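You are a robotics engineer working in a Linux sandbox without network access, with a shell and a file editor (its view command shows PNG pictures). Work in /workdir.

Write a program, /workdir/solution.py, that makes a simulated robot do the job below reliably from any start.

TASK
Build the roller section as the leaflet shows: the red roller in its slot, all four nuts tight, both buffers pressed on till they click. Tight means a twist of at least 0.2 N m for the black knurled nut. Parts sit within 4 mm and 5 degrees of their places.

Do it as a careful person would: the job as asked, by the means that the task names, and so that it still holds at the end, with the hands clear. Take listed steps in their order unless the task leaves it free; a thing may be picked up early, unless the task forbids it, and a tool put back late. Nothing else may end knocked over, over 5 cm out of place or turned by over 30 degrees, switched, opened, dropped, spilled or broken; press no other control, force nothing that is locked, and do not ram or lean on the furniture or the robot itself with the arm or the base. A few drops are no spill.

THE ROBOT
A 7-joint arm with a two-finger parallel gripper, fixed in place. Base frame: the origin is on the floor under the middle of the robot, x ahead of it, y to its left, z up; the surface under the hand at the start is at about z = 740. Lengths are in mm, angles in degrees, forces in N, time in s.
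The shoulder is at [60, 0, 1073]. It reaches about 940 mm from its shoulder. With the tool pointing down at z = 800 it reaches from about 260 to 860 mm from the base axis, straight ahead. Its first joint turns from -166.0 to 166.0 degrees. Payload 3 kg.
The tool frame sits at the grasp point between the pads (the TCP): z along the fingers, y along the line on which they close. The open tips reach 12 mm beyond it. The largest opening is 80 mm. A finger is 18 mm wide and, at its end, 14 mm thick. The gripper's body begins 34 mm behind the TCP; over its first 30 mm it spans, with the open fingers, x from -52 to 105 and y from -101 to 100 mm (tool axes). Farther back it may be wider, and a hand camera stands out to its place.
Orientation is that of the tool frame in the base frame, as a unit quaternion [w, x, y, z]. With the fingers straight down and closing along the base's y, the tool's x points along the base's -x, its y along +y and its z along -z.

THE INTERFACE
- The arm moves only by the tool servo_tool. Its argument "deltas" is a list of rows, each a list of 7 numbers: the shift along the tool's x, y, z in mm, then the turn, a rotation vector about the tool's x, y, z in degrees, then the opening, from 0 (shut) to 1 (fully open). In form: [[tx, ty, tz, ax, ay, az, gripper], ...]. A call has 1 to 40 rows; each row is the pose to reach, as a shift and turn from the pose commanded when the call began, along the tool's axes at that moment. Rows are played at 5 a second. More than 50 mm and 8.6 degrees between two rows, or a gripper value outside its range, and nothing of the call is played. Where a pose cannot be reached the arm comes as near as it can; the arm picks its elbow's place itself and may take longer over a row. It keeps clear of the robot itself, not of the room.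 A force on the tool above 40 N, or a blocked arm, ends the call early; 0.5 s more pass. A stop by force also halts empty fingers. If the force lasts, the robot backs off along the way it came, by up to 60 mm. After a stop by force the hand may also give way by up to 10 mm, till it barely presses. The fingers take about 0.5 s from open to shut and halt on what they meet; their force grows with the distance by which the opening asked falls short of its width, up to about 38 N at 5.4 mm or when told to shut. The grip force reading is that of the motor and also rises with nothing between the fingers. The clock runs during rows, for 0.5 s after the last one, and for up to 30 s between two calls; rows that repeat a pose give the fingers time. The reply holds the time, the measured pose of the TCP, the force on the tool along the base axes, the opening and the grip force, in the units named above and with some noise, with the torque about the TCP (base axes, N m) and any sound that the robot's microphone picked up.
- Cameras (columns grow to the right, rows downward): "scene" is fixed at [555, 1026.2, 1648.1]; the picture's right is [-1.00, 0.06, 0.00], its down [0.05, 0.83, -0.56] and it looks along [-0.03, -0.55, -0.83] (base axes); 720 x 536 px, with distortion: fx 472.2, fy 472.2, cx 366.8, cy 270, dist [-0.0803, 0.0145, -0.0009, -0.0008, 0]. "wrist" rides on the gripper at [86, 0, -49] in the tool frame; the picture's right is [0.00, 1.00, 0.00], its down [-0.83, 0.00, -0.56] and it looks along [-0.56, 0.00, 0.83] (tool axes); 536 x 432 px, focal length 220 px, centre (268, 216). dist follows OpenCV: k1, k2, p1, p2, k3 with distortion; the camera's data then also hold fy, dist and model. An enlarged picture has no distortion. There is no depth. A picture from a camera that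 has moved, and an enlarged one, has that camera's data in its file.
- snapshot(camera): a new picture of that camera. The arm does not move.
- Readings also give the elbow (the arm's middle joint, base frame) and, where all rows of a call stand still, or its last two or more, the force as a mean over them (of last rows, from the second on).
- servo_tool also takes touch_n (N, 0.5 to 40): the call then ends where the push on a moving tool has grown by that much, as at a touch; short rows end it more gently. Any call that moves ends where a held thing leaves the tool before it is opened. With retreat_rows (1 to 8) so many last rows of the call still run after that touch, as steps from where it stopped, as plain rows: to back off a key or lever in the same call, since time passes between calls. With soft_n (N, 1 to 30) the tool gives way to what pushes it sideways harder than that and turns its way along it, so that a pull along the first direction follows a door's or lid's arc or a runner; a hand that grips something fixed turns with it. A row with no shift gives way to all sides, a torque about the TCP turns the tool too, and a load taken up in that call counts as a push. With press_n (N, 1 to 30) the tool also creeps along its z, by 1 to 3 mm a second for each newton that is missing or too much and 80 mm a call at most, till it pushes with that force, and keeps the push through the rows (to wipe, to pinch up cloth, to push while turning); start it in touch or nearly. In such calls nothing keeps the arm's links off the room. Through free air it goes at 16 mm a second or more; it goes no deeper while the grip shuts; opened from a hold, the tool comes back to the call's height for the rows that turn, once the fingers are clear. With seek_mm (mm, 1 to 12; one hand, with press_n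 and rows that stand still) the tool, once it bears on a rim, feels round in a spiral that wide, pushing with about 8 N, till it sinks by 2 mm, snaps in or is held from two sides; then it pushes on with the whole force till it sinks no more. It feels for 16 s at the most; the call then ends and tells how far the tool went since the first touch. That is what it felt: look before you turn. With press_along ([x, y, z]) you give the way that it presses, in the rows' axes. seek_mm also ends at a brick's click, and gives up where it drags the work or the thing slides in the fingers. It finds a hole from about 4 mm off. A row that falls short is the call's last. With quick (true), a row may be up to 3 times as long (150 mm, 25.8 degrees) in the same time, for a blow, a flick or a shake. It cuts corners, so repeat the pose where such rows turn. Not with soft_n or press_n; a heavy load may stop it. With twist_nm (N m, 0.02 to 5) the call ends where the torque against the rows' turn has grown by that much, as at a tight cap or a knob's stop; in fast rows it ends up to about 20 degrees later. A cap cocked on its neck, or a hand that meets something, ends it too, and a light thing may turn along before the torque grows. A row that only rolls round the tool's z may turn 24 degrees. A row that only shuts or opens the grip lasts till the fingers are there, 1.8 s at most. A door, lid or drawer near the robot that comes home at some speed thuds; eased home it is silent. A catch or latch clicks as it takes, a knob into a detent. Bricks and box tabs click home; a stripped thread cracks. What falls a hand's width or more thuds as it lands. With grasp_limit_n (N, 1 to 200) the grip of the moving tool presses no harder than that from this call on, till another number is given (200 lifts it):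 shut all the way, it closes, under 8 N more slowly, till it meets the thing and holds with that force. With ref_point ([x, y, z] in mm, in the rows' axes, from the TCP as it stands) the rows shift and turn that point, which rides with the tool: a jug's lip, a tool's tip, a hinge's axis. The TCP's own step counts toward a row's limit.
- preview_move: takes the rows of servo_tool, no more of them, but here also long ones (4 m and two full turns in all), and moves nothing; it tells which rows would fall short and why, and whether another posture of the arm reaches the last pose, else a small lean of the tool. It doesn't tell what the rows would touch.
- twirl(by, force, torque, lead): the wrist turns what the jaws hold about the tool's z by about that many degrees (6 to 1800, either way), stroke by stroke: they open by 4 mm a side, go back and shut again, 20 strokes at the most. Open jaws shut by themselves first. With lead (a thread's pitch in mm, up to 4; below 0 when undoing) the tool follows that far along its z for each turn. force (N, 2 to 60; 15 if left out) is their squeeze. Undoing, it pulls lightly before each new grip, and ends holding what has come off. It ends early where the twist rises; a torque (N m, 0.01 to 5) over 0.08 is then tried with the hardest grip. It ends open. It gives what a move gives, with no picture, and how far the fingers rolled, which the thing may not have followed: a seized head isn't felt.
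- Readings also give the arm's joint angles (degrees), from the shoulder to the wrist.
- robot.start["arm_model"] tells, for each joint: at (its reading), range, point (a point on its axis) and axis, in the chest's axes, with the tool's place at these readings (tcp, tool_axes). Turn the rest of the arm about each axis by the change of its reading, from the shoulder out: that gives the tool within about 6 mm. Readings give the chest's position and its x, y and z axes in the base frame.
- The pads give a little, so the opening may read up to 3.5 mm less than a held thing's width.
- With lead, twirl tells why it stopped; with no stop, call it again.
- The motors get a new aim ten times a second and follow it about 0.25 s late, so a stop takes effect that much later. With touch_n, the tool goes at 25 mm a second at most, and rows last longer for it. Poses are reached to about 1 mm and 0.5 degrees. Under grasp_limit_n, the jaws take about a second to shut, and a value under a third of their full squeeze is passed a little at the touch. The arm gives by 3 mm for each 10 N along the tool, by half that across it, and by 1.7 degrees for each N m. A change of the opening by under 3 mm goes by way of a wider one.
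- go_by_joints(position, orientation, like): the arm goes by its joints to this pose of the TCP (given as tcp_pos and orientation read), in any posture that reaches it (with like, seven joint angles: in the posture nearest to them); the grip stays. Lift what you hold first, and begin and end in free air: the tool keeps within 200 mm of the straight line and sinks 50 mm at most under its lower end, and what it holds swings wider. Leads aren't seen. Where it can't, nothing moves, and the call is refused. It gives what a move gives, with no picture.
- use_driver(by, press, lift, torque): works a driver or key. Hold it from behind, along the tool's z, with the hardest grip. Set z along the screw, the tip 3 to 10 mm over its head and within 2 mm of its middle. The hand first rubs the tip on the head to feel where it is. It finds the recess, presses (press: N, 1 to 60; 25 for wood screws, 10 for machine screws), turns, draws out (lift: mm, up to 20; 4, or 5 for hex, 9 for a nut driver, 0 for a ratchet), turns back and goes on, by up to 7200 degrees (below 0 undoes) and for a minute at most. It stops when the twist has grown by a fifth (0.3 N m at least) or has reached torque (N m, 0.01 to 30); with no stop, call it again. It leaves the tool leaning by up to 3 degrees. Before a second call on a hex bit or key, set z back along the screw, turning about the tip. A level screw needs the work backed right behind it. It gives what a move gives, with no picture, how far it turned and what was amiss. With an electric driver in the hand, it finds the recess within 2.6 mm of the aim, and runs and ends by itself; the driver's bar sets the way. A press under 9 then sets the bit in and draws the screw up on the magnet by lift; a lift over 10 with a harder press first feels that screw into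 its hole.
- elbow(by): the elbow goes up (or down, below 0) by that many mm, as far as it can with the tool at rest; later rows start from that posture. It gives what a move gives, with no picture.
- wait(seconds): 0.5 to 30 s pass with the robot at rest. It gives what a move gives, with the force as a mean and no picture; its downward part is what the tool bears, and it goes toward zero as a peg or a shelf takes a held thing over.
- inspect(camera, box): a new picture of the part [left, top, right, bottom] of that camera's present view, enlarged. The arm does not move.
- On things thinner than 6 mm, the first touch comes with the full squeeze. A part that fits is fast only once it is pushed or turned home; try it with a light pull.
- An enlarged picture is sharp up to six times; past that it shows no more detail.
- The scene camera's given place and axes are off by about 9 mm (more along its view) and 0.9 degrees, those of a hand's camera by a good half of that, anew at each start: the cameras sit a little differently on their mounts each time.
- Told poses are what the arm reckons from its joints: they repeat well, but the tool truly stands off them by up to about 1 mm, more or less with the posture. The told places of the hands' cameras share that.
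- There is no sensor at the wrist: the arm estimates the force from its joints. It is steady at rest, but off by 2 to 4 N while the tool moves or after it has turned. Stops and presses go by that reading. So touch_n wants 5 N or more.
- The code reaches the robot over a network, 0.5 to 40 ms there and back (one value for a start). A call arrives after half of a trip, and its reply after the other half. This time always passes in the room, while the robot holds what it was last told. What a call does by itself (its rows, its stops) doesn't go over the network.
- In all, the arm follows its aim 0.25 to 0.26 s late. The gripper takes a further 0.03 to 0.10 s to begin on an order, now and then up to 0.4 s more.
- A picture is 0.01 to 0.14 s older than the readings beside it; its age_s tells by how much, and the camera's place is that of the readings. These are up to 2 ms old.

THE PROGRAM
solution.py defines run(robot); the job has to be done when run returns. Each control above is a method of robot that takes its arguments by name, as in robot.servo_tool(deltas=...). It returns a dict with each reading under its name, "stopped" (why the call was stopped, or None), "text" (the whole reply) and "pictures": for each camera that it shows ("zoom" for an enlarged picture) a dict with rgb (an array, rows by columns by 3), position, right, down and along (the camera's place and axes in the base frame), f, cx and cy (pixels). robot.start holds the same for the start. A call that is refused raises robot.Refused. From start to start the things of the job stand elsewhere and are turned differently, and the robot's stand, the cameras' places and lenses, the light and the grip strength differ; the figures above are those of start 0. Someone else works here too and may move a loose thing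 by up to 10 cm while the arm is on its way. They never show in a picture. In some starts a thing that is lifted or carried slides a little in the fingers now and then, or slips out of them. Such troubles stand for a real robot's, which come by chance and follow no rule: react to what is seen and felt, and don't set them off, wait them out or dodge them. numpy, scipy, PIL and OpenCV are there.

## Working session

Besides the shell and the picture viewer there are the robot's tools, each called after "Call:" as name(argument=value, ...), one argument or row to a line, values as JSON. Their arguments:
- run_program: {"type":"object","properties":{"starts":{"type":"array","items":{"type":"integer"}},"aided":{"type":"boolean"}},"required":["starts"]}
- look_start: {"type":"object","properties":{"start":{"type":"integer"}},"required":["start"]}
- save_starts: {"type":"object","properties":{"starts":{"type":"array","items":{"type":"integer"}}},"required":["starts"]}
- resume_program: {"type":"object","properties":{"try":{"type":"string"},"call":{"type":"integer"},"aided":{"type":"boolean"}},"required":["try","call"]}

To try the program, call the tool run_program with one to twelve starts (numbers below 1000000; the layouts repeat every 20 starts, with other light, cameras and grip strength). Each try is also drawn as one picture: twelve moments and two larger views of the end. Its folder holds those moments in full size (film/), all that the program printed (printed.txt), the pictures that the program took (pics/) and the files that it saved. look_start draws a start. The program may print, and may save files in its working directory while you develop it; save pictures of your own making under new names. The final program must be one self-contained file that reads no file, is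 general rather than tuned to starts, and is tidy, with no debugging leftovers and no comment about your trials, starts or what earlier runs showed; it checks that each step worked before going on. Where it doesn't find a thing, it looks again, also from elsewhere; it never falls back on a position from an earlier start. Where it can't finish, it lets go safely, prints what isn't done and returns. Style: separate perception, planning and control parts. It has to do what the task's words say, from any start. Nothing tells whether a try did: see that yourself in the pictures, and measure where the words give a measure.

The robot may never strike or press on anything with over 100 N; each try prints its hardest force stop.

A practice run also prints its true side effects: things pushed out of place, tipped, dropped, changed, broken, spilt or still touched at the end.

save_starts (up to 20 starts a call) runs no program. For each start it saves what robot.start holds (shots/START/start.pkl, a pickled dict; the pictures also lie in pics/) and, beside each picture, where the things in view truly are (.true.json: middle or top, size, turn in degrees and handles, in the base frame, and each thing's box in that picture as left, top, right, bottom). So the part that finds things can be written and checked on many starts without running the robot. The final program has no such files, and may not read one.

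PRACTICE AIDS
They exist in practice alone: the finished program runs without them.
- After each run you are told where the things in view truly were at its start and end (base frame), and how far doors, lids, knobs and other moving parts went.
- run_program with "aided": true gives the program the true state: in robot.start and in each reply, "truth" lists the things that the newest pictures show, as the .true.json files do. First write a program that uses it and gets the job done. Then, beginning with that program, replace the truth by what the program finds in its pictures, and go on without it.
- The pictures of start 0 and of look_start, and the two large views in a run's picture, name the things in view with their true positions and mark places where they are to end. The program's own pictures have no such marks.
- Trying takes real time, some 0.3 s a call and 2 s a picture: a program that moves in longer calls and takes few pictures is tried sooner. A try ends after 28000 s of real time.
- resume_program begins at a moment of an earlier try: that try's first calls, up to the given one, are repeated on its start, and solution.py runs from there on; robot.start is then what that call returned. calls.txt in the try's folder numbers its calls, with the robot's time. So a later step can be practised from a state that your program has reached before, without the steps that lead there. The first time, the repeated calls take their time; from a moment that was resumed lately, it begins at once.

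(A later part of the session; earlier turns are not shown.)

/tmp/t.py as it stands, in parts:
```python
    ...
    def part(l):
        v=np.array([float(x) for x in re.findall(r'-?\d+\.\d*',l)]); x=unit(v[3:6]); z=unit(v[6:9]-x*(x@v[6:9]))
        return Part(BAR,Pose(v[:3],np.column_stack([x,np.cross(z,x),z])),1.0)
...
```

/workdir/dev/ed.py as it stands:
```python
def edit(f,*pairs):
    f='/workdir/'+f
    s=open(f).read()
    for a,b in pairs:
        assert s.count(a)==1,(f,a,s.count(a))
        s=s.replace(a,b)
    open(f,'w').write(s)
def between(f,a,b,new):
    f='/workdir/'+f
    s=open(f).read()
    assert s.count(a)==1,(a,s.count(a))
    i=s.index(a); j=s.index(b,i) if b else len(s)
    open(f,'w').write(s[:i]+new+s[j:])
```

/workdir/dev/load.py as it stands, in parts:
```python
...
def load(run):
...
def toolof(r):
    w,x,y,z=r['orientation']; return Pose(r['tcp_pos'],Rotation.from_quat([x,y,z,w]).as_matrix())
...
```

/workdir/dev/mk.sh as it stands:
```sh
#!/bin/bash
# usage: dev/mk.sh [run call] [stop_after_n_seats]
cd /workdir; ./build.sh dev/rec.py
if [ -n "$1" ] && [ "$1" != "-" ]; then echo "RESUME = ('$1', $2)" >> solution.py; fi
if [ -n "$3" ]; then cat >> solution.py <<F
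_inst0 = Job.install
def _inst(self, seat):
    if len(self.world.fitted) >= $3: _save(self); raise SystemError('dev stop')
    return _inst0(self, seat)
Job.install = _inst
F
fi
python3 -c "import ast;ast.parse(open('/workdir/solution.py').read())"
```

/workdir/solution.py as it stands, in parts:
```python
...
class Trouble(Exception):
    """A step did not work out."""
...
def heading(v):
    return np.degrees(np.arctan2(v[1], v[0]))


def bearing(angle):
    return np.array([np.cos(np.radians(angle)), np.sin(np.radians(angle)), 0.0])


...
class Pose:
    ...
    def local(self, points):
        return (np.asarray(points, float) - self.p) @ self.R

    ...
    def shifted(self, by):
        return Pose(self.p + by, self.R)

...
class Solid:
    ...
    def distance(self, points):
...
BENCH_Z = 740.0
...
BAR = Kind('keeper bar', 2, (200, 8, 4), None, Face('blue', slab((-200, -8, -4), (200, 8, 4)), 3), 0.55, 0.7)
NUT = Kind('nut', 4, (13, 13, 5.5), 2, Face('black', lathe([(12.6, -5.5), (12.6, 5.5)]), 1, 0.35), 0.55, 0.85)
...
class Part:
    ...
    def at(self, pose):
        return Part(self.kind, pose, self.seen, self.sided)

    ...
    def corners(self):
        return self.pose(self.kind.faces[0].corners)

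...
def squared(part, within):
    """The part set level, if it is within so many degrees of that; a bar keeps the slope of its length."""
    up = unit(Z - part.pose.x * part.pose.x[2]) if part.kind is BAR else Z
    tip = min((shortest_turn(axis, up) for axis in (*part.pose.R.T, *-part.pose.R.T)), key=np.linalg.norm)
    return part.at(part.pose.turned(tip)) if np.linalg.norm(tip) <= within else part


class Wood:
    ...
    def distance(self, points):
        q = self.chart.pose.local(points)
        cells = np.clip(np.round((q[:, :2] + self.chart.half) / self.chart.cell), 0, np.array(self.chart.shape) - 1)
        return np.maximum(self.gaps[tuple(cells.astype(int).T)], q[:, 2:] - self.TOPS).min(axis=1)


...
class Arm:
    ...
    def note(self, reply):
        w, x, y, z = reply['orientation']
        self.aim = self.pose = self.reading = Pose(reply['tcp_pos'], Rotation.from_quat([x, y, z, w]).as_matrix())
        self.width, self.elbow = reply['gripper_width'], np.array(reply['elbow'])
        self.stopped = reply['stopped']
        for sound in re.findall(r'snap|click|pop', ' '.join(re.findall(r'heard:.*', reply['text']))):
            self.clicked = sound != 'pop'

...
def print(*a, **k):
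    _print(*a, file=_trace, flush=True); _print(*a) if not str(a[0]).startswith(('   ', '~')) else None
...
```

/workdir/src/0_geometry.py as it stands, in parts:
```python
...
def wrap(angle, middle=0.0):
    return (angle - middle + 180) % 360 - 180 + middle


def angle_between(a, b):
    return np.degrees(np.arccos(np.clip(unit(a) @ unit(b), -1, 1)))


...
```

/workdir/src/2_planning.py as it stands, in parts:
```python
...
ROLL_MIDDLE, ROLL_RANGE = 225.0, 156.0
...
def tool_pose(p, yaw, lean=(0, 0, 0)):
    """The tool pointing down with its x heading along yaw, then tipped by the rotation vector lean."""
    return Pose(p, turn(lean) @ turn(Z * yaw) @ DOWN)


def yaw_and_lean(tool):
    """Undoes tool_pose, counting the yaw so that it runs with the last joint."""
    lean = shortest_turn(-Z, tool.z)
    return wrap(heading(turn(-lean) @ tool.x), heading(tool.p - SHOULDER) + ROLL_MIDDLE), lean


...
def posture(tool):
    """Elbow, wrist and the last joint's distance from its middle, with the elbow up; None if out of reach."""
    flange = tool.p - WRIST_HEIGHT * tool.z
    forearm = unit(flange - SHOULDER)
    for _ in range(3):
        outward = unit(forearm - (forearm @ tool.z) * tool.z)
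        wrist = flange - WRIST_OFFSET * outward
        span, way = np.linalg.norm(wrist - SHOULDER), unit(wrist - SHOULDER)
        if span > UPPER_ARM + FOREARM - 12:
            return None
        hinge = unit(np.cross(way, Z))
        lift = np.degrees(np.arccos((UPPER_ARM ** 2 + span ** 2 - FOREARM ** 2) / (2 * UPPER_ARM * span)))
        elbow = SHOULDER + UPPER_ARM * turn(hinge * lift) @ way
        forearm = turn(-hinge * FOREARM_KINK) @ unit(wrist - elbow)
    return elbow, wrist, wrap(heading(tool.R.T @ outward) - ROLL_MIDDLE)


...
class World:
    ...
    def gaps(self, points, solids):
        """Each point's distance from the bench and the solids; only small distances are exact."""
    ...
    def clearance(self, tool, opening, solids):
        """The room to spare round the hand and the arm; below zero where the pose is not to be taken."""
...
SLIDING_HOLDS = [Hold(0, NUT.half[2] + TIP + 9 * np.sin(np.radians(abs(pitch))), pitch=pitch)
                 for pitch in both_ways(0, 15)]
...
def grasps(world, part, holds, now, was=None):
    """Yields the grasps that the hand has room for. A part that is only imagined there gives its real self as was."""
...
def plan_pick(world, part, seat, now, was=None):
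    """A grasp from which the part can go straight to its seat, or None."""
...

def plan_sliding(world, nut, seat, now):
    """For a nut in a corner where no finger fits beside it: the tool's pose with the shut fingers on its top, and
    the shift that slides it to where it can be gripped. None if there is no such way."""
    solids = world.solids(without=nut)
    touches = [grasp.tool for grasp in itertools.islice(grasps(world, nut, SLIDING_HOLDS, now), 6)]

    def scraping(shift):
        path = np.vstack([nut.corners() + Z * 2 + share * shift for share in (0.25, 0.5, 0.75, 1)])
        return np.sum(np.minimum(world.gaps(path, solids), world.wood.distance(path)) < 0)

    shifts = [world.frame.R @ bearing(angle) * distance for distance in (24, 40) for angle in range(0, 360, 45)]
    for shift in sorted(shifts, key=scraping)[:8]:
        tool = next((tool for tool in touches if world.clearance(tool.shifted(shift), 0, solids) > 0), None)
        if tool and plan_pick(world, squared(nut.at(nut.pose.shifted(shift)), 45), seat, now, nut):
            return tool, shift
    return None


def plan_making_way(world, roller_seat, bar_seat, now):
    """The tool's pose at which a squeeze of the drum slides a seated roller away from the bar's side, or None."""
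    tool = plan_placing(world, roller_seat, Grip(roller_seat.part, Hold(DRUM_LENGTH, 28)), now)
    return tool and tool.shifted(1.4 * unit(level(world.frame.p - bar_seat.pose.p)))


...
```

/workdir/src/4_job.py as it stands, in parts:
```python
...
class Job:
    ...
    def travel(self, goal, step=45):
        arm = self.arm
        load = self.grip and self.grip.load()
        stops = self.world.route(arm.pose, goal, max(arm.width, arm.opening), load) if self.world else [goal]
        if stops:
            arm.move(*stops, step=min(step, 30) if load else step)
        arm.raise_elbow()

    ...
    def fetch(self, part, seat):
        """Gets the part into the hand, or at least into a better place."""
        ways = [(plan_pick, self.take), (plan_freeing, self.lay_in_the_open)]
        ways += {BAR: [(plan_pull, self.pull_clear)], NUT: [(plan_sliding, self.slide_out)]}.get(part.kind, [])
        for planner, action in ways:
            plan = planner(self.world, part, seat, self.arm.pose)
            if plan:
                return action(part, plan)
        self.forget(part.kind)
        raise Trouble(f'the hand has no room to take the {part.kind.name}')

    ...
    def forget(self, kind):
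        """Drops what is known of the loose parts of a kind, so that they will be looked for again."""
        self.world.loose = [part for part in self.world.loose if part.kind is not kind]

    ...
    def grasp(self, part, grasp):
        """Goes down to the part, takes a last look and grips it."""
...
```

```bash
cd /workdir; head -24 runs/048_start138/trace.txt | cut -c1-250
```

```text
~ state 600
~ == find_part nut 4 real 0
   #1 servo n=12  p=[433.0, 523.8, 861.4] F=[0.8, -0.2, 1.9] M=-0.03 w=79.7 q3=-5 q7=-83 t=1058.7 
   #3 servo n=7  p=[369.3, 458.2, 861.6] F=[1.3, 0.7, 1.1] M=-0.07 w=79.7 q3=-4 q7=-81 t=1060.8 
~ measure nut [376.13 464.94 746.74] x[-0.71  0.71  0.  ] z[ 0. -0.  1.] seen 1.00 (0.0s)
~ plan_pick None (2.0s)
~ == slide_out  real 11
   #5 servo n=14  p=[377.1, 464.7, 833.8] F=[-0.5, 0.1, 2.1] M=-0.18 w=79.7 q3=-15 q7=-13 t=1067.2 
   #6 servo n=3 {'grasp_limit_n': 200} p=[377.1, 464.7, 833.9] F=[-0.8, -0.3, 2.0] M=-0.16 w=0.0 q3=-15 q7=-13 t=1068.7 ['mean force: [-0.91, -0.29, 2.04]']
   #7 servo n=6 {'touch_n': 10} p=[376.1, 465.5, 774.4] F=[1.1, -0.1, 0.8] M=0.05 w=0.0 q3=-13 q7=-16 t=1071.8 
   #8 servo n=11 {'touch_n': 6} p=[376.8, 464.7, 763.7] F=[0.3, 0.9, 1.0] M=0.02 w=0.0 q3=-12 q7=-16 t=1074.2 ["stopped in row 9: the force on the tool changed by as much as was asked; the commanded pose now lies on the row's line, as far along as th
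   #9 servo n=5 {'touch_n': 15} p=[376.8, 464.8, 763.7] F=[-0.4, 0.5, 2.3] M=0.03 w=0.0 q3=-12 q7=-16 t=1075.7 
   #10 servo n=16 {'touch_n': 15} p=[392.9, 448.2, 763.6] F=[-0.8, 1.0, 3.0] M=-0.05 w=0.0 q3=-12 q7=-19 t=1079.5 
   #11 servo n=7  p=[392.3, 448.4, 832.9] F=[0.4, -1.8, -1.1] M=-0.02 w=0.0 q3=-15 q7=-15 t=1081.4 
~ state 611
~ == find_part nut 4 real 33
   #12 servo n=14  p=[449.1, 504.8, 861.1] F=[-0.1, -1.7, -1.6] M=0.09 w=80.0 q3=-2 q7=-84 t=1085.1 
   #14 servo n=7  p=[384.9, 440.8, 861.6] F=[1.6, -0.5, -2.0] M=0.01 w=80.0 q3=-2 q7=-82 t=1087.2 
~ measure nut [391.79 448.13 745.47] x[-0.71  0.71 -0.  ] z[-0.  0.  1.] seen 1.00 (0.0s)
~ plan_pick tool [391.79 448.13 757.97] yaw/lean (np.float64(225.1048705919934), array([-0., -0.,  0.])) open 33.0 w 26 (0.2s)
   #16 servo n=16  p=[391.7, 448.1, 827.5] F=[-0.1, -1.4, 0.5] M=-0.01 w=80.0 q3=-16 q7=-1 t=1091.4 
   #17 servo n=6 {'touch_n': 10} p=[391.9, 448.4, 781.8] F=[-0.5, -1.4, 1.0] M=-0.01 w=33.3 q3=-13 q7=-3 t=1094.0 
~ last look [ 0.3  -0.22  0.46]
   #19 servo n=9 {'touch_n': 7} p=[392.2, 448.3, 758.2] F=[1.8, 1.8, -0.7] M=-0.01 w=33.3 q3=-12 q7=-4 t=1096.5 
```

```bash
cd /workdir/dev && python3 - <<'E'
from ed import *
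between('src/2_planning.py','def plan_sliding(','def plan_making_way(','''def plan_sliding(world, nut, seat, now):
    """For a nut on the bench, in a corner where no finger fits beside it: the tool's pose with the shut fingers
    on its top, and the shift that slides it to where it can be gripped. None if there is no such way."""
    if nut.sided or nut.pose.p[2] > BENCH_Z + 18:
        return None
    solids = world.solids(without=nut)
    touches = [grasp.tool for grasp in itertools.islice(grasps(world, nut, SLIDING_HOLDS, now), 6)]

    def scraping(shift):
        path = np.vstack([nut.corners() + Z * 2 + share * shift for share in (0.25, 0.5, 0.75, 1)])
        return np.mean(np.minimum(world.gaps(path, solids), world.wood.distance(path)) < 0)

    shifts = [world.frame.R @ bearing(angle) * distance for distance in (24, 40) for angle in range(0, 360, 45)]
    for shift in sorted((shift for shift in shifts if scraping(shift) < scraping(0 * X) + 0.04), key=scraping):
        tool = next((tool for tool in touches if world.clearance(tool.shifted(shift), 0, solids) > 0), None)
        if tool and plan_pick(world, squared(nut.at(nut.pose.shifted(shift)), 45), seat, now, nut):
            return tool, shift
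    return None


''')
edit('src/4_job.py',('''        ways += {BAR: [(plan_pull, self.pull_clear)], NUT: [(plan_sliding, self.slide_out)]}.get(part.kind, [])
''','''        if part.kind is NUT:
            ways.insert(1, (plan_sliding, self.slide_out))
        elif part.kind is BAR:
            ways.append((plan_pull, self.pull_clear))
'''))
E
cat > dropat.py <<'E'


# ---- dev: drop the part at given frame coordinates ----
_place0, _exam0, _check0 = Job.place, Job.examine, Job.check
_n = collections.Counter()
def _place(self, seat):
    if not SPOTS or _n[seat] >= PER: return _place0(self, seat)
    _n[seat] += 1
    x, y, z = SPOTS.pop(0); w = self.world; arm = self.arm
    p = w.frame((x, y * np.sign(w.frame.local(w.leaflet.p)[1]), z))
    for yaw in (90, 0, 180, 270, 45, 135):
        tool = tool_pose(p, heading(w.frame.x) + yaw)
        if w.clearance(tool, 40, w.solids()) > 3: break
    self.travel(tool)
    arm.opening = self.grip.release + 6
    arm.note(arm.robot.servo_tool(deltas=[[0, 0, 0, 0, 0, 0, min(arm.opening / 80, 1)]] * 4))
    print('DROP', seat.name, x, y, z)
    self.forget(self.grip.kind); self.grip = None
    raise Trouble('dropped')
def _exam(self, part):
    _exam0(self, part)
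    print('  found', part.kind.name, 'frame', self.world.frame.local(part.pose.p).round(), 'axes up', (part.pose.R.T @ Z).round(2), 'seen %.2f' % part.seen)
def _skip(self, seat):
    if seat.kind is NUT: self.world.fitted.append(seat.part); seat.part.pose = seat.pose
    else: _check0(self, seat)
Job.place, Job.examine, Job.check, Job.tighten = _place, _exam, _skip, (lambda self, seat: None)
for _k in ('slide_out', 'lay_in_the_open'):
    def _w(self, *a, _f=getattr(Job, _k), _k=_k): print('  ' + _k); return _f(self, *a)
    setattr(Job, _k, _w)
ATTEMPTS = 16
E
cd /workdir; grep -n "state\|== find_part" runs/046_start138/trace.txt | sed -n 14,30p
dev/mk.sh 046_start138 477 11; cat dev/dropat.py >> solution.py; echo "PER=5; SPOTS=[(160,112,48),(-28,112,48),(-56,112,48),(174,120,48),(60,135,48),(-30,150,48),(155,135,48),(-42,100,48),(192,105,48),(-150,125,48)]" >> solution.py
```

```text
217:~ == find_part roller 5 real 444
257:~ state 187
258:~ == find_part bar 1 real 517
308:~ state 249
309:~ == find_part bar 2 real 617
342:~ state 273
343:~ == find_part bar 2 real 680
373:~ state 314
374:~ == find_part nut 1 real 745
460:~ state 396
461:~ == find_part nut 2 real 922
546:~ state 477
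547:~ == find_part nut 3 real 1084
564:~ state 490
565:~ == find_part nut 3 real 1118
686:~ state 600
687:~ == find_part nut 4 real 1323
2029 solution.py
```

Call:
resume_program(
  try="046_start138",
  call=477,
)

```text
start 138: the program ran to its end; ended at 1651 s after 282 calls; force stops 0; side effects: none; picture: runs/049_start138/film.png
truly, at the start (base frame, mm): grey drum roller middle [695.0, 90.0, 770.0], turned 135.0 degrees; grey drum roller middle [599.0, 186.0, 770.0], turned 135.0 degrees; grey drum roller middle [827.0, 170.0, 770.0], turned 135.0 degrees; red brake roller middle [647.0, 138.0, 770.0], turned 135.0 degrees; grey drum roller middle [779.0, 218.0, 770.0], turned 135.0 degrees; blue keeper bar middle [400.0, 431.0, 758.0], turned 134.0 degrees; blue keeper bar middle [357.0, 383.0, 752.0], turned 138.0 degrees; black knurled nut middle [377.0, 653.0, 753.0], turned 132.0 degrees; black knurled nut middle [345.0, 685.0, 753.0], turned 129.0 degrees; yellow end buffer middle [289.0, 745.0, 768.0], turned 134.0 degrees; black knurled nut middle [340.0, 629.0, 753.0], turned 135.0 degrees; black knurled nut middle [301.0, 668.0, 753.0], turned 135.0 degrees; yellow end buffer middle [260.0, 692.0, 768.0], turned 142.0 degrees; leaflet middle [351.0, 201.0, 873.0], turned 135.0 degrees
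truly, at the end (base frame, mm): grey drum roller middle [650.0, 348.0, 782.0], turned 135.0 degrees; grey drum roller middle [605.0, 394.0, 782.0], turned 135.0 degrees; grey drum roller middle [560.0, 439.0, 782.0], turned 135.0 degrees; red brake roller middle [514.0, 484.0, 782.0], turned 135.0 degrees; grey drum roller middle [469.0, 530.0, 782.0], turned 135.0 degrees; blue keeper bar middle [591.0, 471.0, 790.0], turned 135.0 degrees; blue keeper bar middle [526.0, 406.0, 791.0], turned 135.0 degrees; black knurled nut middle [722.0, 339.0, 800.0], turned 108.0 degrees; black knurled nut middle [459.0, 602.0, 800.0], turned 108.0 degrees; yellow end buffer middle [289.0, 745.0, 768.0], turned 134.0 degrees; black knurled nut middle [495.0, 351.0, 753.0], turned 26.0 degrees; black knurled nut middle [490.0, 372.0, 753.0], turned -45.0 degrees; yellow end buffer middle [260.0, 692.0, 768.0], turned 142.0 degrees; leaflet middle [345.0, 187.0, 873.0], turned 139.0 degrees
  found nut frame [288.  20.  15.] axes up [-0. -0.  1.] seen 1.00
nut 3: the part slipped out of the fingers
  found nut frame [223.  92.   7.] axes up [0. 0. 1.] seen 0.99
DROP nut 3 -28 112 48
nut 3: dropped
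  found nut frame [345.  20.  15.] axes up [-0.17 -0.06  0.98] seen 0.99
DROP nut 3 -56 112 48
nut 3: dropped
  found nut frame [-67. 111.   7.] axes up [-0.  0.  1.] seen 0.98
  slide_out
  found nut frame [-83. 128.   6.] axes up [ 0. -0.  1.] seen 0.99
DROP nut 3 174 120 48
nut 3: dropped
  found nut frame [ 2. 95. 14.] axes up [0. 1. 0.] seen 0.93
  lay_in_the_open
nut 3: the nut is not where it was
  found nut frame [ 2. 95. 14.] axes up [-0.  1.  0.] seen 0.92
  lay_in_the_open
nut 3: the nut is not where it was
  found nut frame [ 2. 95. 14.] axes up [-0.  1. -0.] seen 0.93
  lay_in_the_open
nut 3: the nut is not where it was
  found nut frame [ 2. 95. 14.] axes up [ 0.  1. -0.] seen 0.93
nut 3: the hand has no room to take the nut
  found nut frame [ 2. 95. 14.] axes up [-0.  1. -0.] seen 0.92
  lay_in_the_open
nut 3: the nut is not where it was
  found nut frame [ 2. 95. 14.] axes up [ 0.  1. -0.] seen 0.96
nut 3: the hand has no room to take the nut
  found nut frame [ 2. 95. 14.] axes up [-0.  1. -0.] seen 0.95
nut 3: the hand has no room to take the nut
nut 3: the nut is not where it was
  found nut frame [ 2. 95. 14.] axes up [-0.  1. -0.] seen 0.93
nut 3: the hand has no room to take the nut
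  found nut frame [ 2. 95. 14.] axes up [ 0.  1. -0.] seen 0.93
nut 3: the hand has no room to take the nut
  found nut frame [-17. 106.  14.] axes up [ 0.  1. -0.] seen 0.95
  lay_in_the_open
nut 3: the nut is not where it was
  found nut frame [ 2. 95. 14.] axes up [ 0.  1. -0.] seen 0.98
nut 3: the hand has no room to take the nut
Stopped: nut 3 could not be fitted. Not done: nut 3, nut 4, buffer 1, buffer 2.
real time 779.8661804199219
```

```bash
cd /workdir; ls -d runs/04[7-9]* runs/05* 2>/dev/null; awk '/DROP nut 3 174/{f=1} f' runs/049_start138/trace.txt | grep -v "^~ find_parts\|buffer" | cut -c1-210 | head -150
```

```text
runs/047_start138
runs/048_start138
runs/049_start138
DROP nut 3 174 120 48
nut 3: dropped
~ == recover nut 3 real 161
   #90 servo n=3 {'grasp_limit_n': 200} p=[349.8, 477.0, 786.8] F=[0.3, -0.8, 0.3] M=-0.18 w=41.3 q3=-19 q7=-1 t=1061.3 ['mean force: [0.57, -0.72, 0.06]']
   #91 servo n=12 {'touch_n': 25} p=[349.5, 477.0, 870.9] F=[-0.4, 0.4, -2.4] M=-0.01 w=41.3 q3=-24 q7=4 t=1065.6 
~ state 568
~ == find_part nut 3 real 163
~ == survey  real 163
   #92 servo n=29  p=[564.9, 446.6, 1080.4] F=[-0.8, -0.1, -2.6] M=0.03 w=41.3 q3=-21 q7=-160 t=1072.0 
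   #94 servo n=10  p=[755.8, 273.1, 1080.6] F=[0.0, 1.0, -2.0] M=0.16 w=41.3 q3=-26 q7=-162 t=1074.6 
   #95 elbow n=0 {'by': 6.007661022177672} p=[755.8, 273.1, 1080.7] F=[-0.1, 1.4, -2.6] M=0.17 w=41.3 q3=-26 q7=-162 t=1075.5 
   #97 servo n=17  p=[314.5, 610.9, 1080.2] F=[0.3, 1.3, -2.0] M=0.16 w=41.3 q3=-5 q7=-156 t=1079.6 
~ find_leaflet (array([417.29, 269.1 , 740.85]), np.float64(135.23378553362184)) (1.7s)
~     nut [488.45 374.   753.45] x[-0.72  0.69 -0.01] z[ 0.69  0.72 -0.06] seen 0.93
~     nut [597.05 434.02 792.73] x[-0.73 -0.68  0.  ] z[-0.68  0.73  0.11] seen 0.74 (13.3s)
   #100 servo n=21  p=[544.7, 431.2, 868.6] F=[0.7, -1.0, -0.7] M=0.14 w=80.0 q3=-21 q7=-104 t=1103.6 
   #102 servo n=7  p=[480.9, 367.2, 868.6] F=[0.7, 1.0, -1.2] M=0.03 w=80.0 q3=-22 q7=-103 t=1105.7 ['mean force: [0.94, 1.14, -1.54]']
~ measure nut [488.88 373.97 753.42] x[-0.71  0.7   0.  ] z[0.7  0.71 0.  ] seen 0.93 (0.0s)
  found nut frame [ 2. 95. 14.] axes up [0. 1. 0.] seen 0.93
~ plan_pick None (0.0s)
  lay_in_the_open
~ == lay_in_the_open  real 203
   #104 servo n=16  p=[454.8, 368.0, 827.6] F=[-0.5, -0.6, 0.5] M=0.16 w=80.0 q3=-36 q7=-17 t=1113.0 
   #105 elbow n=0 {'by': 23.979160384651323} p=[454.7, 367.9, 827.9] F=[-1.7, -0.4, 1.1] M=0.07 w=80.0 q3=-27 q7=53 t=1115.3 ['the forearm leant on something, up to 5 N']
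   #106 servo n=6 {'touch_n': 10} p=[473.7, 371.4, 786.2] F=[0.5, 0.3, 0.1] M=0.11 w=33.0 q3=-28 q7=55 t=1118.0 
~ last look [0.03 0.01 0.19]
   #108 servo n=9 {'touch_n': 7} p=[479.4, 372.9, 775.4] F=[0.6, 0.8, -0.3] M=-0.13 w=33.0 q3=-28 q7=55 t=1119.9 ["stopped in row 6: the force on the tool changed by as much as was asked; the commanded pose now
   #109 servo n=3 {'grasp_limit_n': 200} p=[478.2, 372.4, 775.6] F=[0.8, -0.2, -0.4] M=-0.1 w=33.0 q3=-28 q7=55 t=1121.0 ['mean force: [0.55, 0.03, -0.29]']
   #110 servo n=6  p=[455.2, 366.8, 827.3] F=[0.3, 1.4, -2.7] M=-0.17 w=33.0 q3=-26 q7=52 t=1122.7 
nut 3: the nut is not where it was
~ == recover nut 3 real 214
   #111 servo n=3 {'grasp_limit_n': 200} p=[455.2, 366.8, 827.2] F=[0.5, 0.8, -2.7] M=-0.16 w=33.0 q3=-26 q7=52 t=1123.8 ['mean force: [0.4, 0.93, -2.74]']
   #112 servo n=8 {'touch_n': 25} p=[454.7, 366.4, 869.8] F=[0.4, 0.2, -0.2] M=-0.09 w=33.0 q3=-21 q7=43 t=1126.5 
~ state 589
~ == find_part nut 3 real 216
~ == survey  real 216
   #113 servo n=15  p=[632.6, 237.9, 1079.1] F=[-0.8, 0.6, 3.7] M=-0.09 w=33.0 q3=-24 q7=-4 t=1130.1 
   #115 servo n=15  p=[262.8, 552.0, 1081.2] F=[2.5, -0.9, 0.3] M=-0.04 w=33.0 q3=3 q7=1 t=1133.8 
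   #117 servo n=10  p=[418.6, 368.1, 1079.2] F=[0.9, 0.0, 1.2] M=0.16 w=33.0 q3=-16 q7=1 t=1136.4 
~ find_leaflet (array([408.83, 261.45, 741.18]), np.float64(138.64500264889895)) (1.6s)
~     nut [489.01 373.55 754.34] x[-0.71  0.7   0.  ] z[0.7  0.71 0.03] seen 0.94
~     nut [718.08 367.47 758.07] x[-0.76  0.65  0.  ] z[ 0.65  0.75 -0.08] seen 0.83 (13.8s)
   #120 servo n=22  p=[540.8, 433.7, 868.6] F=[2.3, -1.9, 1.6] M=-0.02 w=79.7 q3=-11 q7=-98 t=1161.5 
   #122 servo n=6  p=[481.3, 366.3, 868.5] F=[0.8, 1.8, -0.4] M=0.09 w=79.7 q3=-13 q7=-100 t=1163.3 
~ measure nut [488.8  373.84 753.6 ] x[-0.72  0.7  -0.  ] z[0.7  0.72 0.  ] seen 0.92 (0.0s)
  found nut frame [ 2. 95. 14.] axes up [-0.  1.  0.] seen 0.92
~ plan_pick None (0.0s)
  lay_in_the_open
~ == lay_in_the_open  real 262
   #124 servo n=16  p=[454.2, 367.4, 828.3] F=[-0.2, 0.7, 2.1] M=-0.14 w=79.7 q3=-37 q7=-3 t=1170.6 
   #125 elbow n=0 {'by': 18.759648979345457} p=[455.0, 367.5, 828.0] F=[0.4, -0.5, 0.4] M=0.03 w=79.7 q3=-24 q7=52 t=1172.6 
   #126 servo n=6 {'touch_n': 10} p=[473.4, 371.5, 786.5] F=[0.6, -0.9, 1.7] M=0.14 w=33.0 q3=-28 q7=56 t=1175.3 
~ last look [ 0.05 -0.04  0.12]
   #128 servo n=10 {'touch_n': 7} p=[479.0, 372.9, 775.5] F=[-0.9, 1.1, 1.5] M=-0.08 w=33.0 q3=-28 q7=57 t=1177.3 ["stopped in row 7: the force on the tool changed by as much as was asked; the commanded pose no
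   #129 servo n=3 {'grasp_limit_n': 200} p=[478.9, 372.9, 775.6] F=[-1.1, 1.6, 1.5] M=-0.15 w=33.0 q3=-28 q7=57 t=1178.4 ['mean force: [-1.11, 1.54, 1.4]']
   #130 servo n=6  p=[454.8, 366.2, 828.0] F=[-0.2, 0.7, -1.5] M=-0.09 w=33.0 q3=-26 q7=53 t=1180.1 
nut 3: the nut is not where it was
~ == recover nut 3 real 272
   #131 servo n=3 {'grasp_limit_n': 200} p=[454.8, 366.2, 827.9] F=[-0.2, 0.0, -1.2] M=-0.07 w=33.0 q3=-26 q7=53 t=1181.3 ['mean force: [-0.28, 0.19, -1.22]']
   #132 servo n=8 {'touch_n': 25} p=[455.4, 366.7, 869.6] F=[-0.4, 1.0, -0.3] M=-0.13 w=33.0 q3=-20 q7=44 t=1183.9 
~ state 609
~ == find_part nut 3 real 273
~ == survey  real 273
   #133 servo n=29  p=[565.7, 447.3, 1079.3] F=[1.0, 0.9, -1.6] M=0.0 w=33.0 q3=-9 q7=-157 t=1190.3 
   #135 servo n=10  p=[755.4, 272.5, 1079.4] F=[0.3, 1.8, -2.2] M=0.08 w=33.0 q3=-16 q7=-160 t=1193.0 
   #137 servo n=17  p=[314.5, 610.2, 1080.5] F=[1.9, 0.2, -1.8] M=0.05 w=33.0 q3=2 q7=-155 t=1197.0 
~ find_leaflet (array([406.94, 258.96, 741.19]), np.float64(138.65669379477325)) (1.8s)
~     nut [488.61 373.64 753.44] x[-0.72  0.7  -0.01] z[ 0.7   0.72 -0.06] seen 0.92
~     nut [607.9  353.58 790.75] x[-0.68 -0.74 -0.  ] z[-0.74  0.68 -0.03] seen 0.75 (13.9s)
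   #140 servo n=21  p=[541.0, 434.0, 868.2] F=[1.3, 1.2, 0.3] M=0.06 w=79.7 q3=-13 q7=-100 t=1222.1 
   #142 servo n=6  p=[481.4, 365.9, 868.5] F=[1.9, 2.1, -1.6] M=0.0 w=79.7 q3=-14 q7=-100 t=1224.0 
~ measure nut [488.81 373.83 754.  ] x[-0.72  0.7  -0.  ] z[ 0.7   0.72 -0.  ] seen 0.93 (0.1s)
  found nut frame [ 2. 95. 14.] axes up [-0.  1. -0.] seen 0.93
~ plan_pick None (0.0s)
  lay_in_the_open
~ == lay_in_the_open  real 321
   #144 servo n=16  p=[454.5, 367.6, 828.6] F=[-1.0, 0.3, 0.2] M=0.05 w=79.7 q3=-37 q7=-4 t=1231.3 
   #145 elbow n=0 {'by': 19.81514409651072} p=[455.9, 367.2, 828.9] F=[-0.6, 1.2, 1.1] M=-0.06 w=79.7 q3=-24 q7=54 t=1233.4 
   #146 servo n=6 {'touch_n': 10} p=[473.0, 371.6, 786.1] F=[-0.3, -0.9, 0.2] M=-0.13 w=33.0 q3=-25 q7=56 t=1236.0 
~ last look [ 0.03 -0.05 -0.13]
   #148 servo n=10 {'touch_n': 7} p=[479.3, 373.4, 774.9] F=[0.2, 1.3, 1.9] M=0.19 w=33.3 q3=-26 q7=57 t=1238.1 ["stopped in row 7: the force on the tool changed by as much as was asked; the commanded pose now 
   #149 servo n=3 {'grasp_limit_n': 200} p=[478.6, 372.8, 775.3] F=[1.1, 0.0, 2.1] M=0.26 w=33.3 q3=-26 q7=57 t=1239.3 ['mean force: [1.09, 0.18, 2.14]']
   #150 servo n=6  p=[454.1, 367.1, 827.3] F=[0.3, -0.3, -0.4] M=0.18 w=33.0 q3=-25 q7=55 t=1241.0 
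nut 3: the nut is not where it was
~ == recover nut 3 real 331
   #151 servo n=3 {'grasp_limit_n': 200} p=[454.1, 367.1, 827.2] F=[0.8, -0.2, -0.1] M=0.17 w=33.0 q3=-25 q7=55 t=1242.1 ['mean force: [0.74, -0.19, 0.0]']
   #152 servo n=8 {'touch_n': 25} p=[453.6, 366.5, 870.5] F=[-1.3, -1.5, -2.2] M=0.1 w=33.0 q3=-19 q7=45 t=1244.8 
~ state 629
~ == find_part nut 3 real 334
~ == survey  real 334
   #153 servo n=15  p=[632.5, 237.9, 1079.0] F=[-0.1, 1.7, 0.0] M=0.05 w=33.0 q3=-23 q7=-4 t=1248.4 
   #155 servo n=15  p=[262.4, 551.0, 1080.8] F=[1.4, -0.2, 0.4] M=0.01 w=33.0 q3=4 q7=0 t=1252.0 
   #157 servo n=10  p=[417.7, 367.8, 1079.9] F=[0.7, 0.1, 0.7] M=-0.07 w=33.0 q3=-14 q7=1 t=1254.7 
~ find_leaflet (array([408.79, 261.35, 741.18]), np.float64(138.61410292018394)) (1.9s)
~     nut [488.85 373.89 754.54] x[-0.71  0.7   0.  ] z[0.7  0.71 0.03] seen 0.94
~     nut [492.65 351.03 752.62] x[-0.95 -0.31  0.01] z[-0.31  0.95 -0.05] seen 0.83 (14.2s)
   #160 servo n=22  p=[542.4, 433.5, 869.4] F=[-0.1, 1.7, -0.8] M=-0.01 w=79.7 q3=-11 q7=-99 t=1280.4 
   #162 servo n=6  p=[482.2, 365.8, 869.8] F=[2.1, 1.1, -3.2] M=0.01 w=79.7 q3=-12 q7=-99 t=1282.2 
~ measure nut [489.02 373.72 754.24] x[-0.71  0.7   0.  ] z[ 0.7   0.71 -0.  ] seen 0.93 (0.0s)
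  found nut frame [ 2. 95. 14.] axes up [ 0.  1. -0.] seen 0.93
~ plan_pick None (0.0s)
nut 3: the hand has no room to take the nut
~ == recover nut 3 real 380
   #164 servo n=3 {'grasp_limit_n': 200} p=[482.3, 365.9, 869.8] F=[2.7, 0.9, -2.8] M=0.04 w=79.7 q3=-12 q7=-99 t=1286.2 ['mean force: [2.3, 0.68, -3.0]']
   #165 servo n=2 {'touch_n': 25} p=[482.3, 365.9, 869.8] F=[-0.5, -0.1, 0.2] M=0.0 w=79.7 q3=-12 q7=-99 t=1287.1 
~ state 642
~ == find_part nut 3 real 382
~ == survey  real 382
   #166 servo n=18  p=[565.7, 446.4, 1079.9] F=[-3.0, -1.1, -0.3] M=-0.01 w=79.7 q3=-9 q7=-157 t=1291.3 
   #168 servo n=10  p=[755.3, 272.5, 1079.8] F=[-2.7, -1.3, -0.1] M=-0.04 w=79.7 q3=-16 q7=-159 t=1293.9 
   #170 servo n=17  p=[315.0, 610.9, 1080.4] F=[-0.8, -1.5, 0.9] M=0.11 w=79.7 q3=2 q7=-154 t=1298.0 
~ find_leaflet (array([406.83, 259.21, 740.99]), np.float64(138.7000145117471)) (1.7s)
~     nut [488.34 373.6  752.96] x[-0.74  0.68 -0.  ] z[ 0.68  0.73 -0.05] seen 0.93
~     nut [608.   353.93 791.13] x[-0.68 -0.73 -0.  ] z[-0.73  0.68 -0.04] seen 0.74 (13.2s)
   #173 servo n=21  p=[541.5, 433.2, 867.9] F=[-1.2, -0.3, 1.6] M=-0.04 w=79.7 q3=-13 q7=-99 t=1321.8 
   #175 servo n=6  p=[481.3, 365.8, 868.5] F=[-1.4, 0.6, 1.0] M=-0.04 w=79.7 q3=-14 q7=-100 t=1323.7 
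~ measure nut [488.96 373.86 753.83] x[-0.72  0.7  -0.  ] z[ 0.7   0.72 -0.  ] seen 0.92 (0.1s)
  found nut frame [ 2. 95. 14.] axes up [-0.  1. -0.] seen 0.92
~ plan_pick None (0.0s)
  lay_in_the_open
~ == lay_in_the_open  real 424
   #177 servo n=16  p=[454.9, 367.2, 828.5] F=[-2.7, -0.9, 3.4] M=-0.03 w=79.7 q3=-37 q7=-5 t=1331.0 
   #178 elbow n=0 {'by': 19.68234404549321} p=[455.9, 367.5, 828.3] F=[-3.0, -2.5, 1.9] M=0.13 w=79.7 q3=-24 q7=53 t=1333.1 
   #179 servo n=6 {'touch_n': 10} p=[473.2, 370.9, 786.7] F=[-1.2, 1.4, 0.6] M=-0.12 w=32.6 q3=-27 q7=57 t=1335.8 
~ last look [ 0.04 -0.04 -0.07]
   #181 servo n=10 {'touch_n': 7} p=[478.5, 372.6, 775.6] F=[0.6, -0.9, 0.6] M=0.05 w=32.6 q3=-27 q7=58 t=1337.7 ["stopped in row 6: the force on the tool changed by as much as was asked; the commanded pose now
   #182 servo n=3 {'grasp_limit_n': 200} p=[478.5, 372.6, 775.7] F=[0.6, -1.0, 0.5] M=0.07 w=32.6 q3=-27 q7=58 t=1338.8 ['mean force: [0.38, -0.88, 0.56]']
   #183 servo n=6  p=[455.1, 367.0, 827.8] F=[1.1, 0.3, -0.5] M=-0.04 w=32.6 q3=-24 q7=53 t=1340.5 
nut 3: the nut is not where it was
~ == recover nut 3 real 433
   #184 servo n=3 {'grasp_limit_n': 200} p=[455.1, 367.1, 827.7] F=[1.2, 0.0, -0.7] M=-0.04 w=32.6 q3=-24 q7=53 t=1341.7 ['mean force: [1.47, 0.11, -0.6]']
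   #185 servo n=8 {'touch_n': 25} p=[454.7, 366.9, 870.7] F=[-0.2, 0.2, 0.1] M=-0.06 w=32.6 q3=-19 q7=44 t=1344.3 
~ state 662
~ == find_part nut 3 real 435
~ == survey  real 435
   #186 servo n=15  p=[632.1, 238.1, 1079.8] F=[0.5, 0.8, 1.4] M=-0.05 w=32.6 q3=-22 q7=-4 t=1347.9 
   #188 servo n=15  p=[261.7, 550.2, 1081.3] F=[1.5, -0.1, 1.3] M=0.04 w=32.6 q3=5 q7=0 t=1351.5 
   #190 servo n=10  p=[417.8, 367.5, 1080.4] F=[-0.2, 0.2, 2.1] M=0.06 w=32.6 q3=-6 q7=0 t=1354.2 
~ find_leaflet (array([408.8 , 261.12, 741.09]), np.float64(138.65146291780383)) (1.6s)
~     nut [488.93 373.52 754.07] x[-0.71  0.71  0.  ] z[0.71 0.7  0.03] seen 0.94
~     nut [494.51 351.85 753.15] x[-0.96 -0.3   0.01] z[-0.3   0.95 -0.09] seen 0.85 (9.2s)
   #193 servo n=22  p=[541.8, 433.4, 869.2] F=[1.9, 1.0, 0.7] M=0.01 w=79.4 q3=-5 q7=-96 t=1374.9 
   #195 servo n=6  p=[482.4, 365.7, 869.3] F=[1.1, 1.2, -1.6] M=0.05 w=79.4 q3=-5 q7=-96 t=1376.7 
~ measure nut [489.22 373.78 753.97] x[-0.71  0.7   0.  ] z[ 0.7   0.71 -0.  ] seen 0.96 (0.0s)
  found nut frame [ 2. 95. 14.] axes up [ 0.  1. -0.] seen 0.96
~ plan_pick None (0.0s)
nut 3: the hand has no room to take the nut
~ == recover nut 3 real 476
   #197 servo n=3 {'grasp_limit_n': 200} p=[482.4, 365.8, 869.4] F=[1.4, 1.0, -0.9] M=0.03 w=79.4 q3=-5 q7=-96 t=1380.8 ['mean force: [1.5, 0.96, -0.84]']
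   #198 servo n=2 {'touch_n': 25} p=[482.5, 365.8, 869.4] F=[0.2, -0.3, 0.1] M=-0.01 w=79.4 q3=-5 q7=-96 t=1381.7 
```

View /workdir/runs/049_start138/film.png

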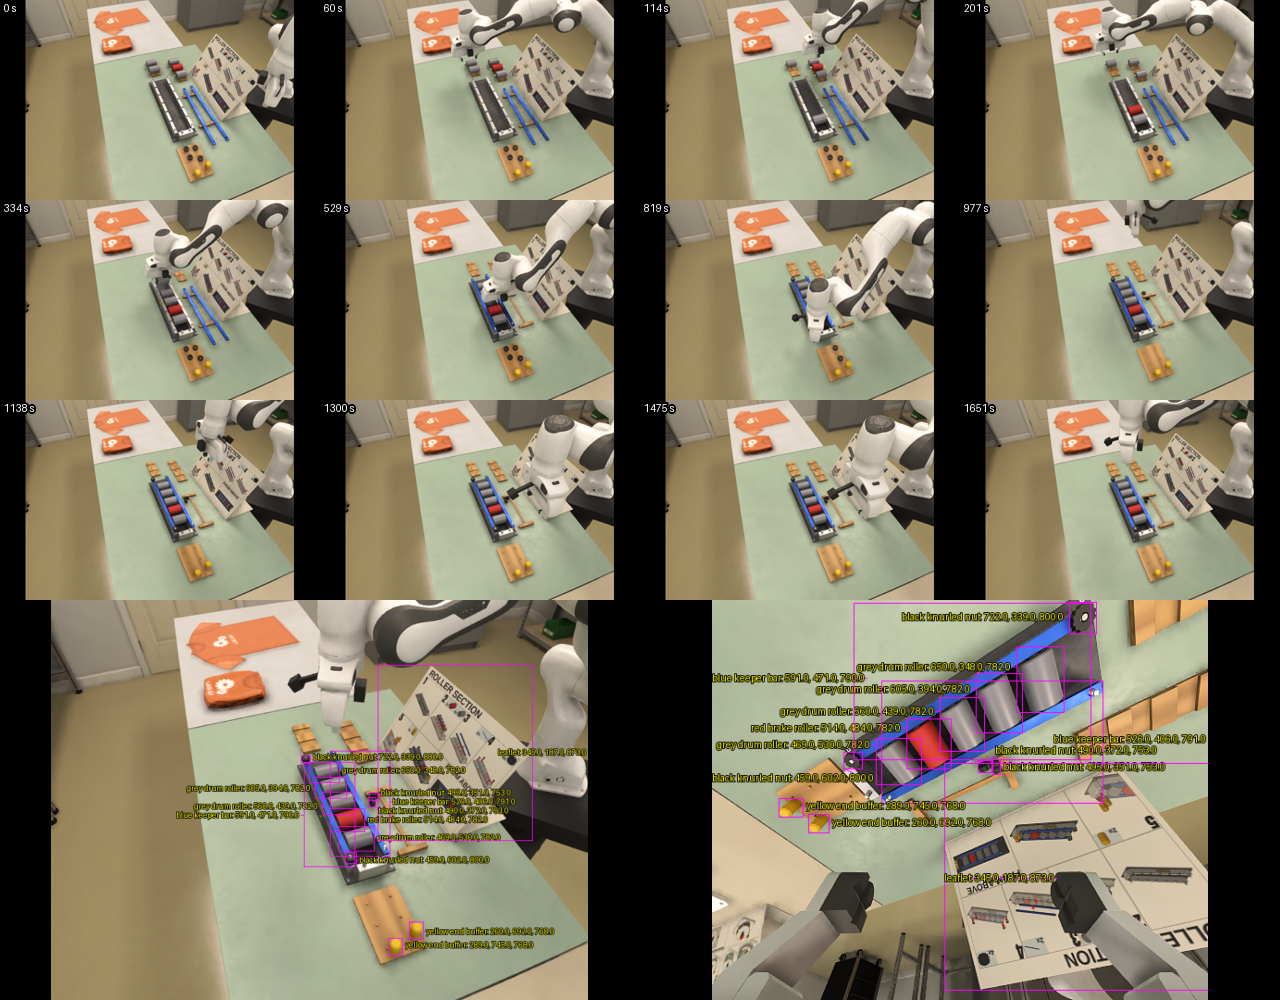

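```bash
cd /workdir; grep -l "leant" runs/0[3-4]*/trace.txt | tr '\n' ' '; echo; grep -h "leant" runs/0[3-4]*/trace.txt | cut -c1-200; cd dev; python3 - <<'E'
from load import *
log=pickle.load(open('/workdir/runs/046_start138/log.pkl','rb'))
print(log[0][2]['arm_model'])
log=pickle.load(open('/workdir/runs/049_start138/log.pkl','rb'))
for i in (102,104,105,106,124,125): print(i,log[i][2]['joint angles'],log[i][2]['elbow'],posture(toolof(log[i][2])),yaw_and_lean(toolof(log[i][2])))
E
```

```text
runs/035_start23/trace.txt runs/035_start27/trace.txt runs/035_start28/trace.txt runs/049_start138/trace.txt 
   #158 servo n=16 {'touch_n': 7} p=[391.4, 569.4, 826.1] F=[0.1, 0.0, 0.6] M=-0.01 w=23.0 q3=3 q7=-3 t=409.9 ['the forearm leant on something, up to 6 N']
   #121 servo n=35  p=[325.8, -434.1, 894.1] F=[-2.2, 2.5, 2.1] M=0.16 w=23.0 q3=-46 q7=49 t=277.8 ['the forearm leant on something, up to 48 N', 'stops so far: 1', 'stopped in row 31: the arm was blo
   #158 servo n=40  p=[542.7, 284.4, 798.4] F=[-0.7, -0.3, -1.6] M=0.02 w=23.0 q3=62 q7=-52 t=376.4 ['the forearm leant on something, up to 8 N']
   #105 elbow n=0 {'by': 23.979160384651323} p=[454.7, 367.9, 827.9] F=[-1.7, -0.4, 1.1] M=0.07 w=80.0 q3=-27 q7=53 t=1115.3 ['the forearm leant on something, up to 5 N']
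{'at': [78.44, -7.11, 0.76, 124.44, 0.11, 62.63, 78.91], 'range': [[-164.0, 164.0], [-99.0, 99.0], [-164.0, 164.0], [6.0, 174.0], [-164.0, 164.0], [-33.0, 179.0], [-209.0, 119.0]], 'point': [[60.0, 0.0, 0.0], [60.0, 0.0, 0.0], [52.2, -38.3, 313.6], [67.5, 42.1, 323.8], [138.7, 414.4, 220.8], [138.7, 414.4, 220.8], [155.3, 500.9, 113.9]], 'axis': [[0.0, 0.0, 1.0], [-0.9797, 0.2004, 0.0], [-0.0248, -0.1213, 0.9923], [-0.9823, 0.1875, -0.0016], [0.1673, 0.8725, -0.4591], [-0.9821, 0.1884, 0.0001], [0.0001, 0.0007, -1.0]], 'slides': [False, False, False, False, False, False, False], 'tcp': [155.3, 500.9, 13.9], 'tool_axes': [[-1.0, -0.0041, -0.0001], [-0.0041, 1.0, 0.0007], [0.0001, 0.0007, -1.0]]}
102 [63.3, 21.1, -21.9, 125.3, 13.4, 35.9, -103.4] [171.0, 152.2, 1339.9] (array([ 198.21,  120.55, 1343.25]), array([ 415.05,  309.66, 1075.84]), np.float64(49.05442261881183)) (np.float64(315.0776485911179), array([-0.06,  0.15,  0.  ]))
104 [88.9, 30.2, -36.5, 139.6, 27.6, -2.1, -17.2] [113.0, 215.2, 1313.0] (array([ 204.71,  126.66, 1336.98]), array([ 362.44,  264.71, 1004.78]), np.float64(-81.15111458365476)) (np.float64(228.35384548882735), array([  4.61, -24.64,   0.  ]))
105 [65.4, 24.0, -26.7, 135.2, -59.3, 3.0, 53.0] [175.0, 163.0, 1332.1] (array([ 204.54,  126.39, 1337.2 ]), array([ 362.67,  264.67, 1005.29]), np.float64(-81.73477698045494)) (np.float64(228.40194318231698), array([  4.56, -24.8 ,   0.  ]))
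106 [65.1, 33.4, -28.0, 129.7, -59.0, -1.8, 55.0] [194.1, 197.0, 1297.0] (array([ 235.17,  145.64, 1307.03]), array([382.99, 268.55, 964.49]), np.float64(-81.82473725097552)) (np.float64(228.24676307253077), array([  4.44, -24.34,   0.  ]))
124 [86.5, 28.6, -37.3, 140.7, 10.2, -2.0, -3.1] [123.1, 206.1, 1319.0] (array([ 203.59,  126.3 , 1337.76]), array([ 361.87,  265.52, 1006.31]), np.float64(-80.3592136302833)) (np.float64(228.19883506053742), array([  4.23, -24.17,   0.  ]))
125 [63.2, 23.5, -24.4, 135.2, -58.3, 4.1, 51.7] [178.0, 159.0, 1332.9] (array([ 204.06,  126.53, 1337.4 ]), array([ 362.71,  265.88, 1006.18]), np.float64(-80.37605557548119)) (np.float64(228.30583756554438), array([  4.15, -24.2 ,   0.  ]))
```

```bash
cd /workdir/dev; python3 - <<'E'
from ed import *
edit('src/2_planning.py',('''    """Elbow, wrist and the last joint's distance from its middle, with the elbow up; None if out of reach."""''',
'''    """With the elbow up: elbow, wrist, the last joint's distance from its middle, and how far the wrist is bent.
    None if the pose is out of reach.\"\"\"'''),
("""    return elbow, wrist, wrap(heading(tool.R.T @ outward) - ROLL_MIDDLE)""",
"""    return elbow, wrist, wrap(heading(tool.R.T @ outward) - ROLL_MIDDLE), angle_between(forearm, tool.z)"""))
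E
python3 - <<'E'
from load import *
rows=[]
for run in sorted(glob.glob('/workdir/runs/04[2369]*'))+glob.glob('/workdir/runs/035_start2[378]'):
    log=pickle.load(open(run+'/log.pkl','rb'))
    b=[(r['joint angles'][5],posture(toolof(r))[3],i,'leant' in r['text']) for i,(n,kw,r) in enumerate(log) if 'tcp_pos' in r and posture(toolof(r))]
    print(run[-12:],'min q6 %.0f (model %.0f) call %d'%min(b)[:3],'| min model %.0f'%min(x[1] for x in b),[x[:3] for x in b if x[3]])
E
```

```text
042_start112 min q6 15 (model 15) call 159 | min model 15 []
042_start113 min q6 13 (model 13) call 159 | min model 13 []
042_start114 min q6 13 (model 12) call 167 | min model 12 []
042_start115 min q6 14 (model 13) call 158 | min model 13 []
042_start116 min q6 14 (model 14) call 156 | min model 14 []
042_start117 min q6 15 (model 14) call 158 | min model 14 []
042_start118 min q6 15 (model 15) call 179 | min model 15 []
042_start119 min q6 13 (model 13) call 157 | min model 13 []
042_start120 min q6 15 (model 15) call 159 | min model 15 []
042_start121 min q6 12 (model 12) call 161 | min model 12 []
042_start122 min q6 15 (model 15) call 158 | min model 15 []
042_start123 min q6 26 (model 26) call 290 | min model 26 []
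/043_start21 min q6 -11 (model 12) call 210 | min model 5 []
/043_start22 min q6 15 (model 15) call 159 | min model 15 []
/043_start23 min q6 17 (model 16) call 157 | min model 16 []
/043_start24 min q6 16 (model 15) call 323 | min model 15 []
/043_start25 min q6 15 (model 15) call 181 | min model 15 []
/043_start53 min q6 14 (model 13) call 160 | min model 13 []
/043_start56 min q6 14 (model 14) call 158 | min model 14 []
/043_start58 min q6 -2 (model 7) call 271 | min model 7 []
046_start124 min q6 17 (model 16) call 181 | min model 16 []
046_start125 min q6 15 (model 14) call 157 | min model 14 []
046_start126 min q6 15 (model 14) call 158 | min model 14 []
046_start127 min q6 12 (model 11) call 158 | min model 11 []
046_start128 min q6 14 (model 14) call 183 | min model 14 []
046_start130 min q6 15 (model 14) call 159 | min model 14 []
046_start131 min q6 17 (model 16) call 162 | min model 16 []
046_start132 min q6 15 (model 15) call 159 | min model 15 []
046_start133 min q6 14 (model 13) call 180 | min model 13 []
046_start135 min q6 14 (model 14) call 226 | min model 14 []
046_start136 min q6 14 (model 14) call 160 | min model 14 []
046_start138 min q6 14 (model 14) call 199 | min model 14 []
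049_start138 min q6 -3 (model 13) call 109 | min model 12 [(3.0, np.float64(12.709873067072783), 105)]
/035_start28 min q6 -13 (model 22) call 110 | min model 1 [(68.3, np.float64(31.785776939201337), 158)]
/035_start27 min q6 10 (model 13) call 121 | min model 5 [(9.5, np.float64(13.219821079762315), 121)]
/035_start23 min q6 -33 (model 8) call 158 | min model 1 [(-33.0, np.float64(7.613387727932861), 158)]
```

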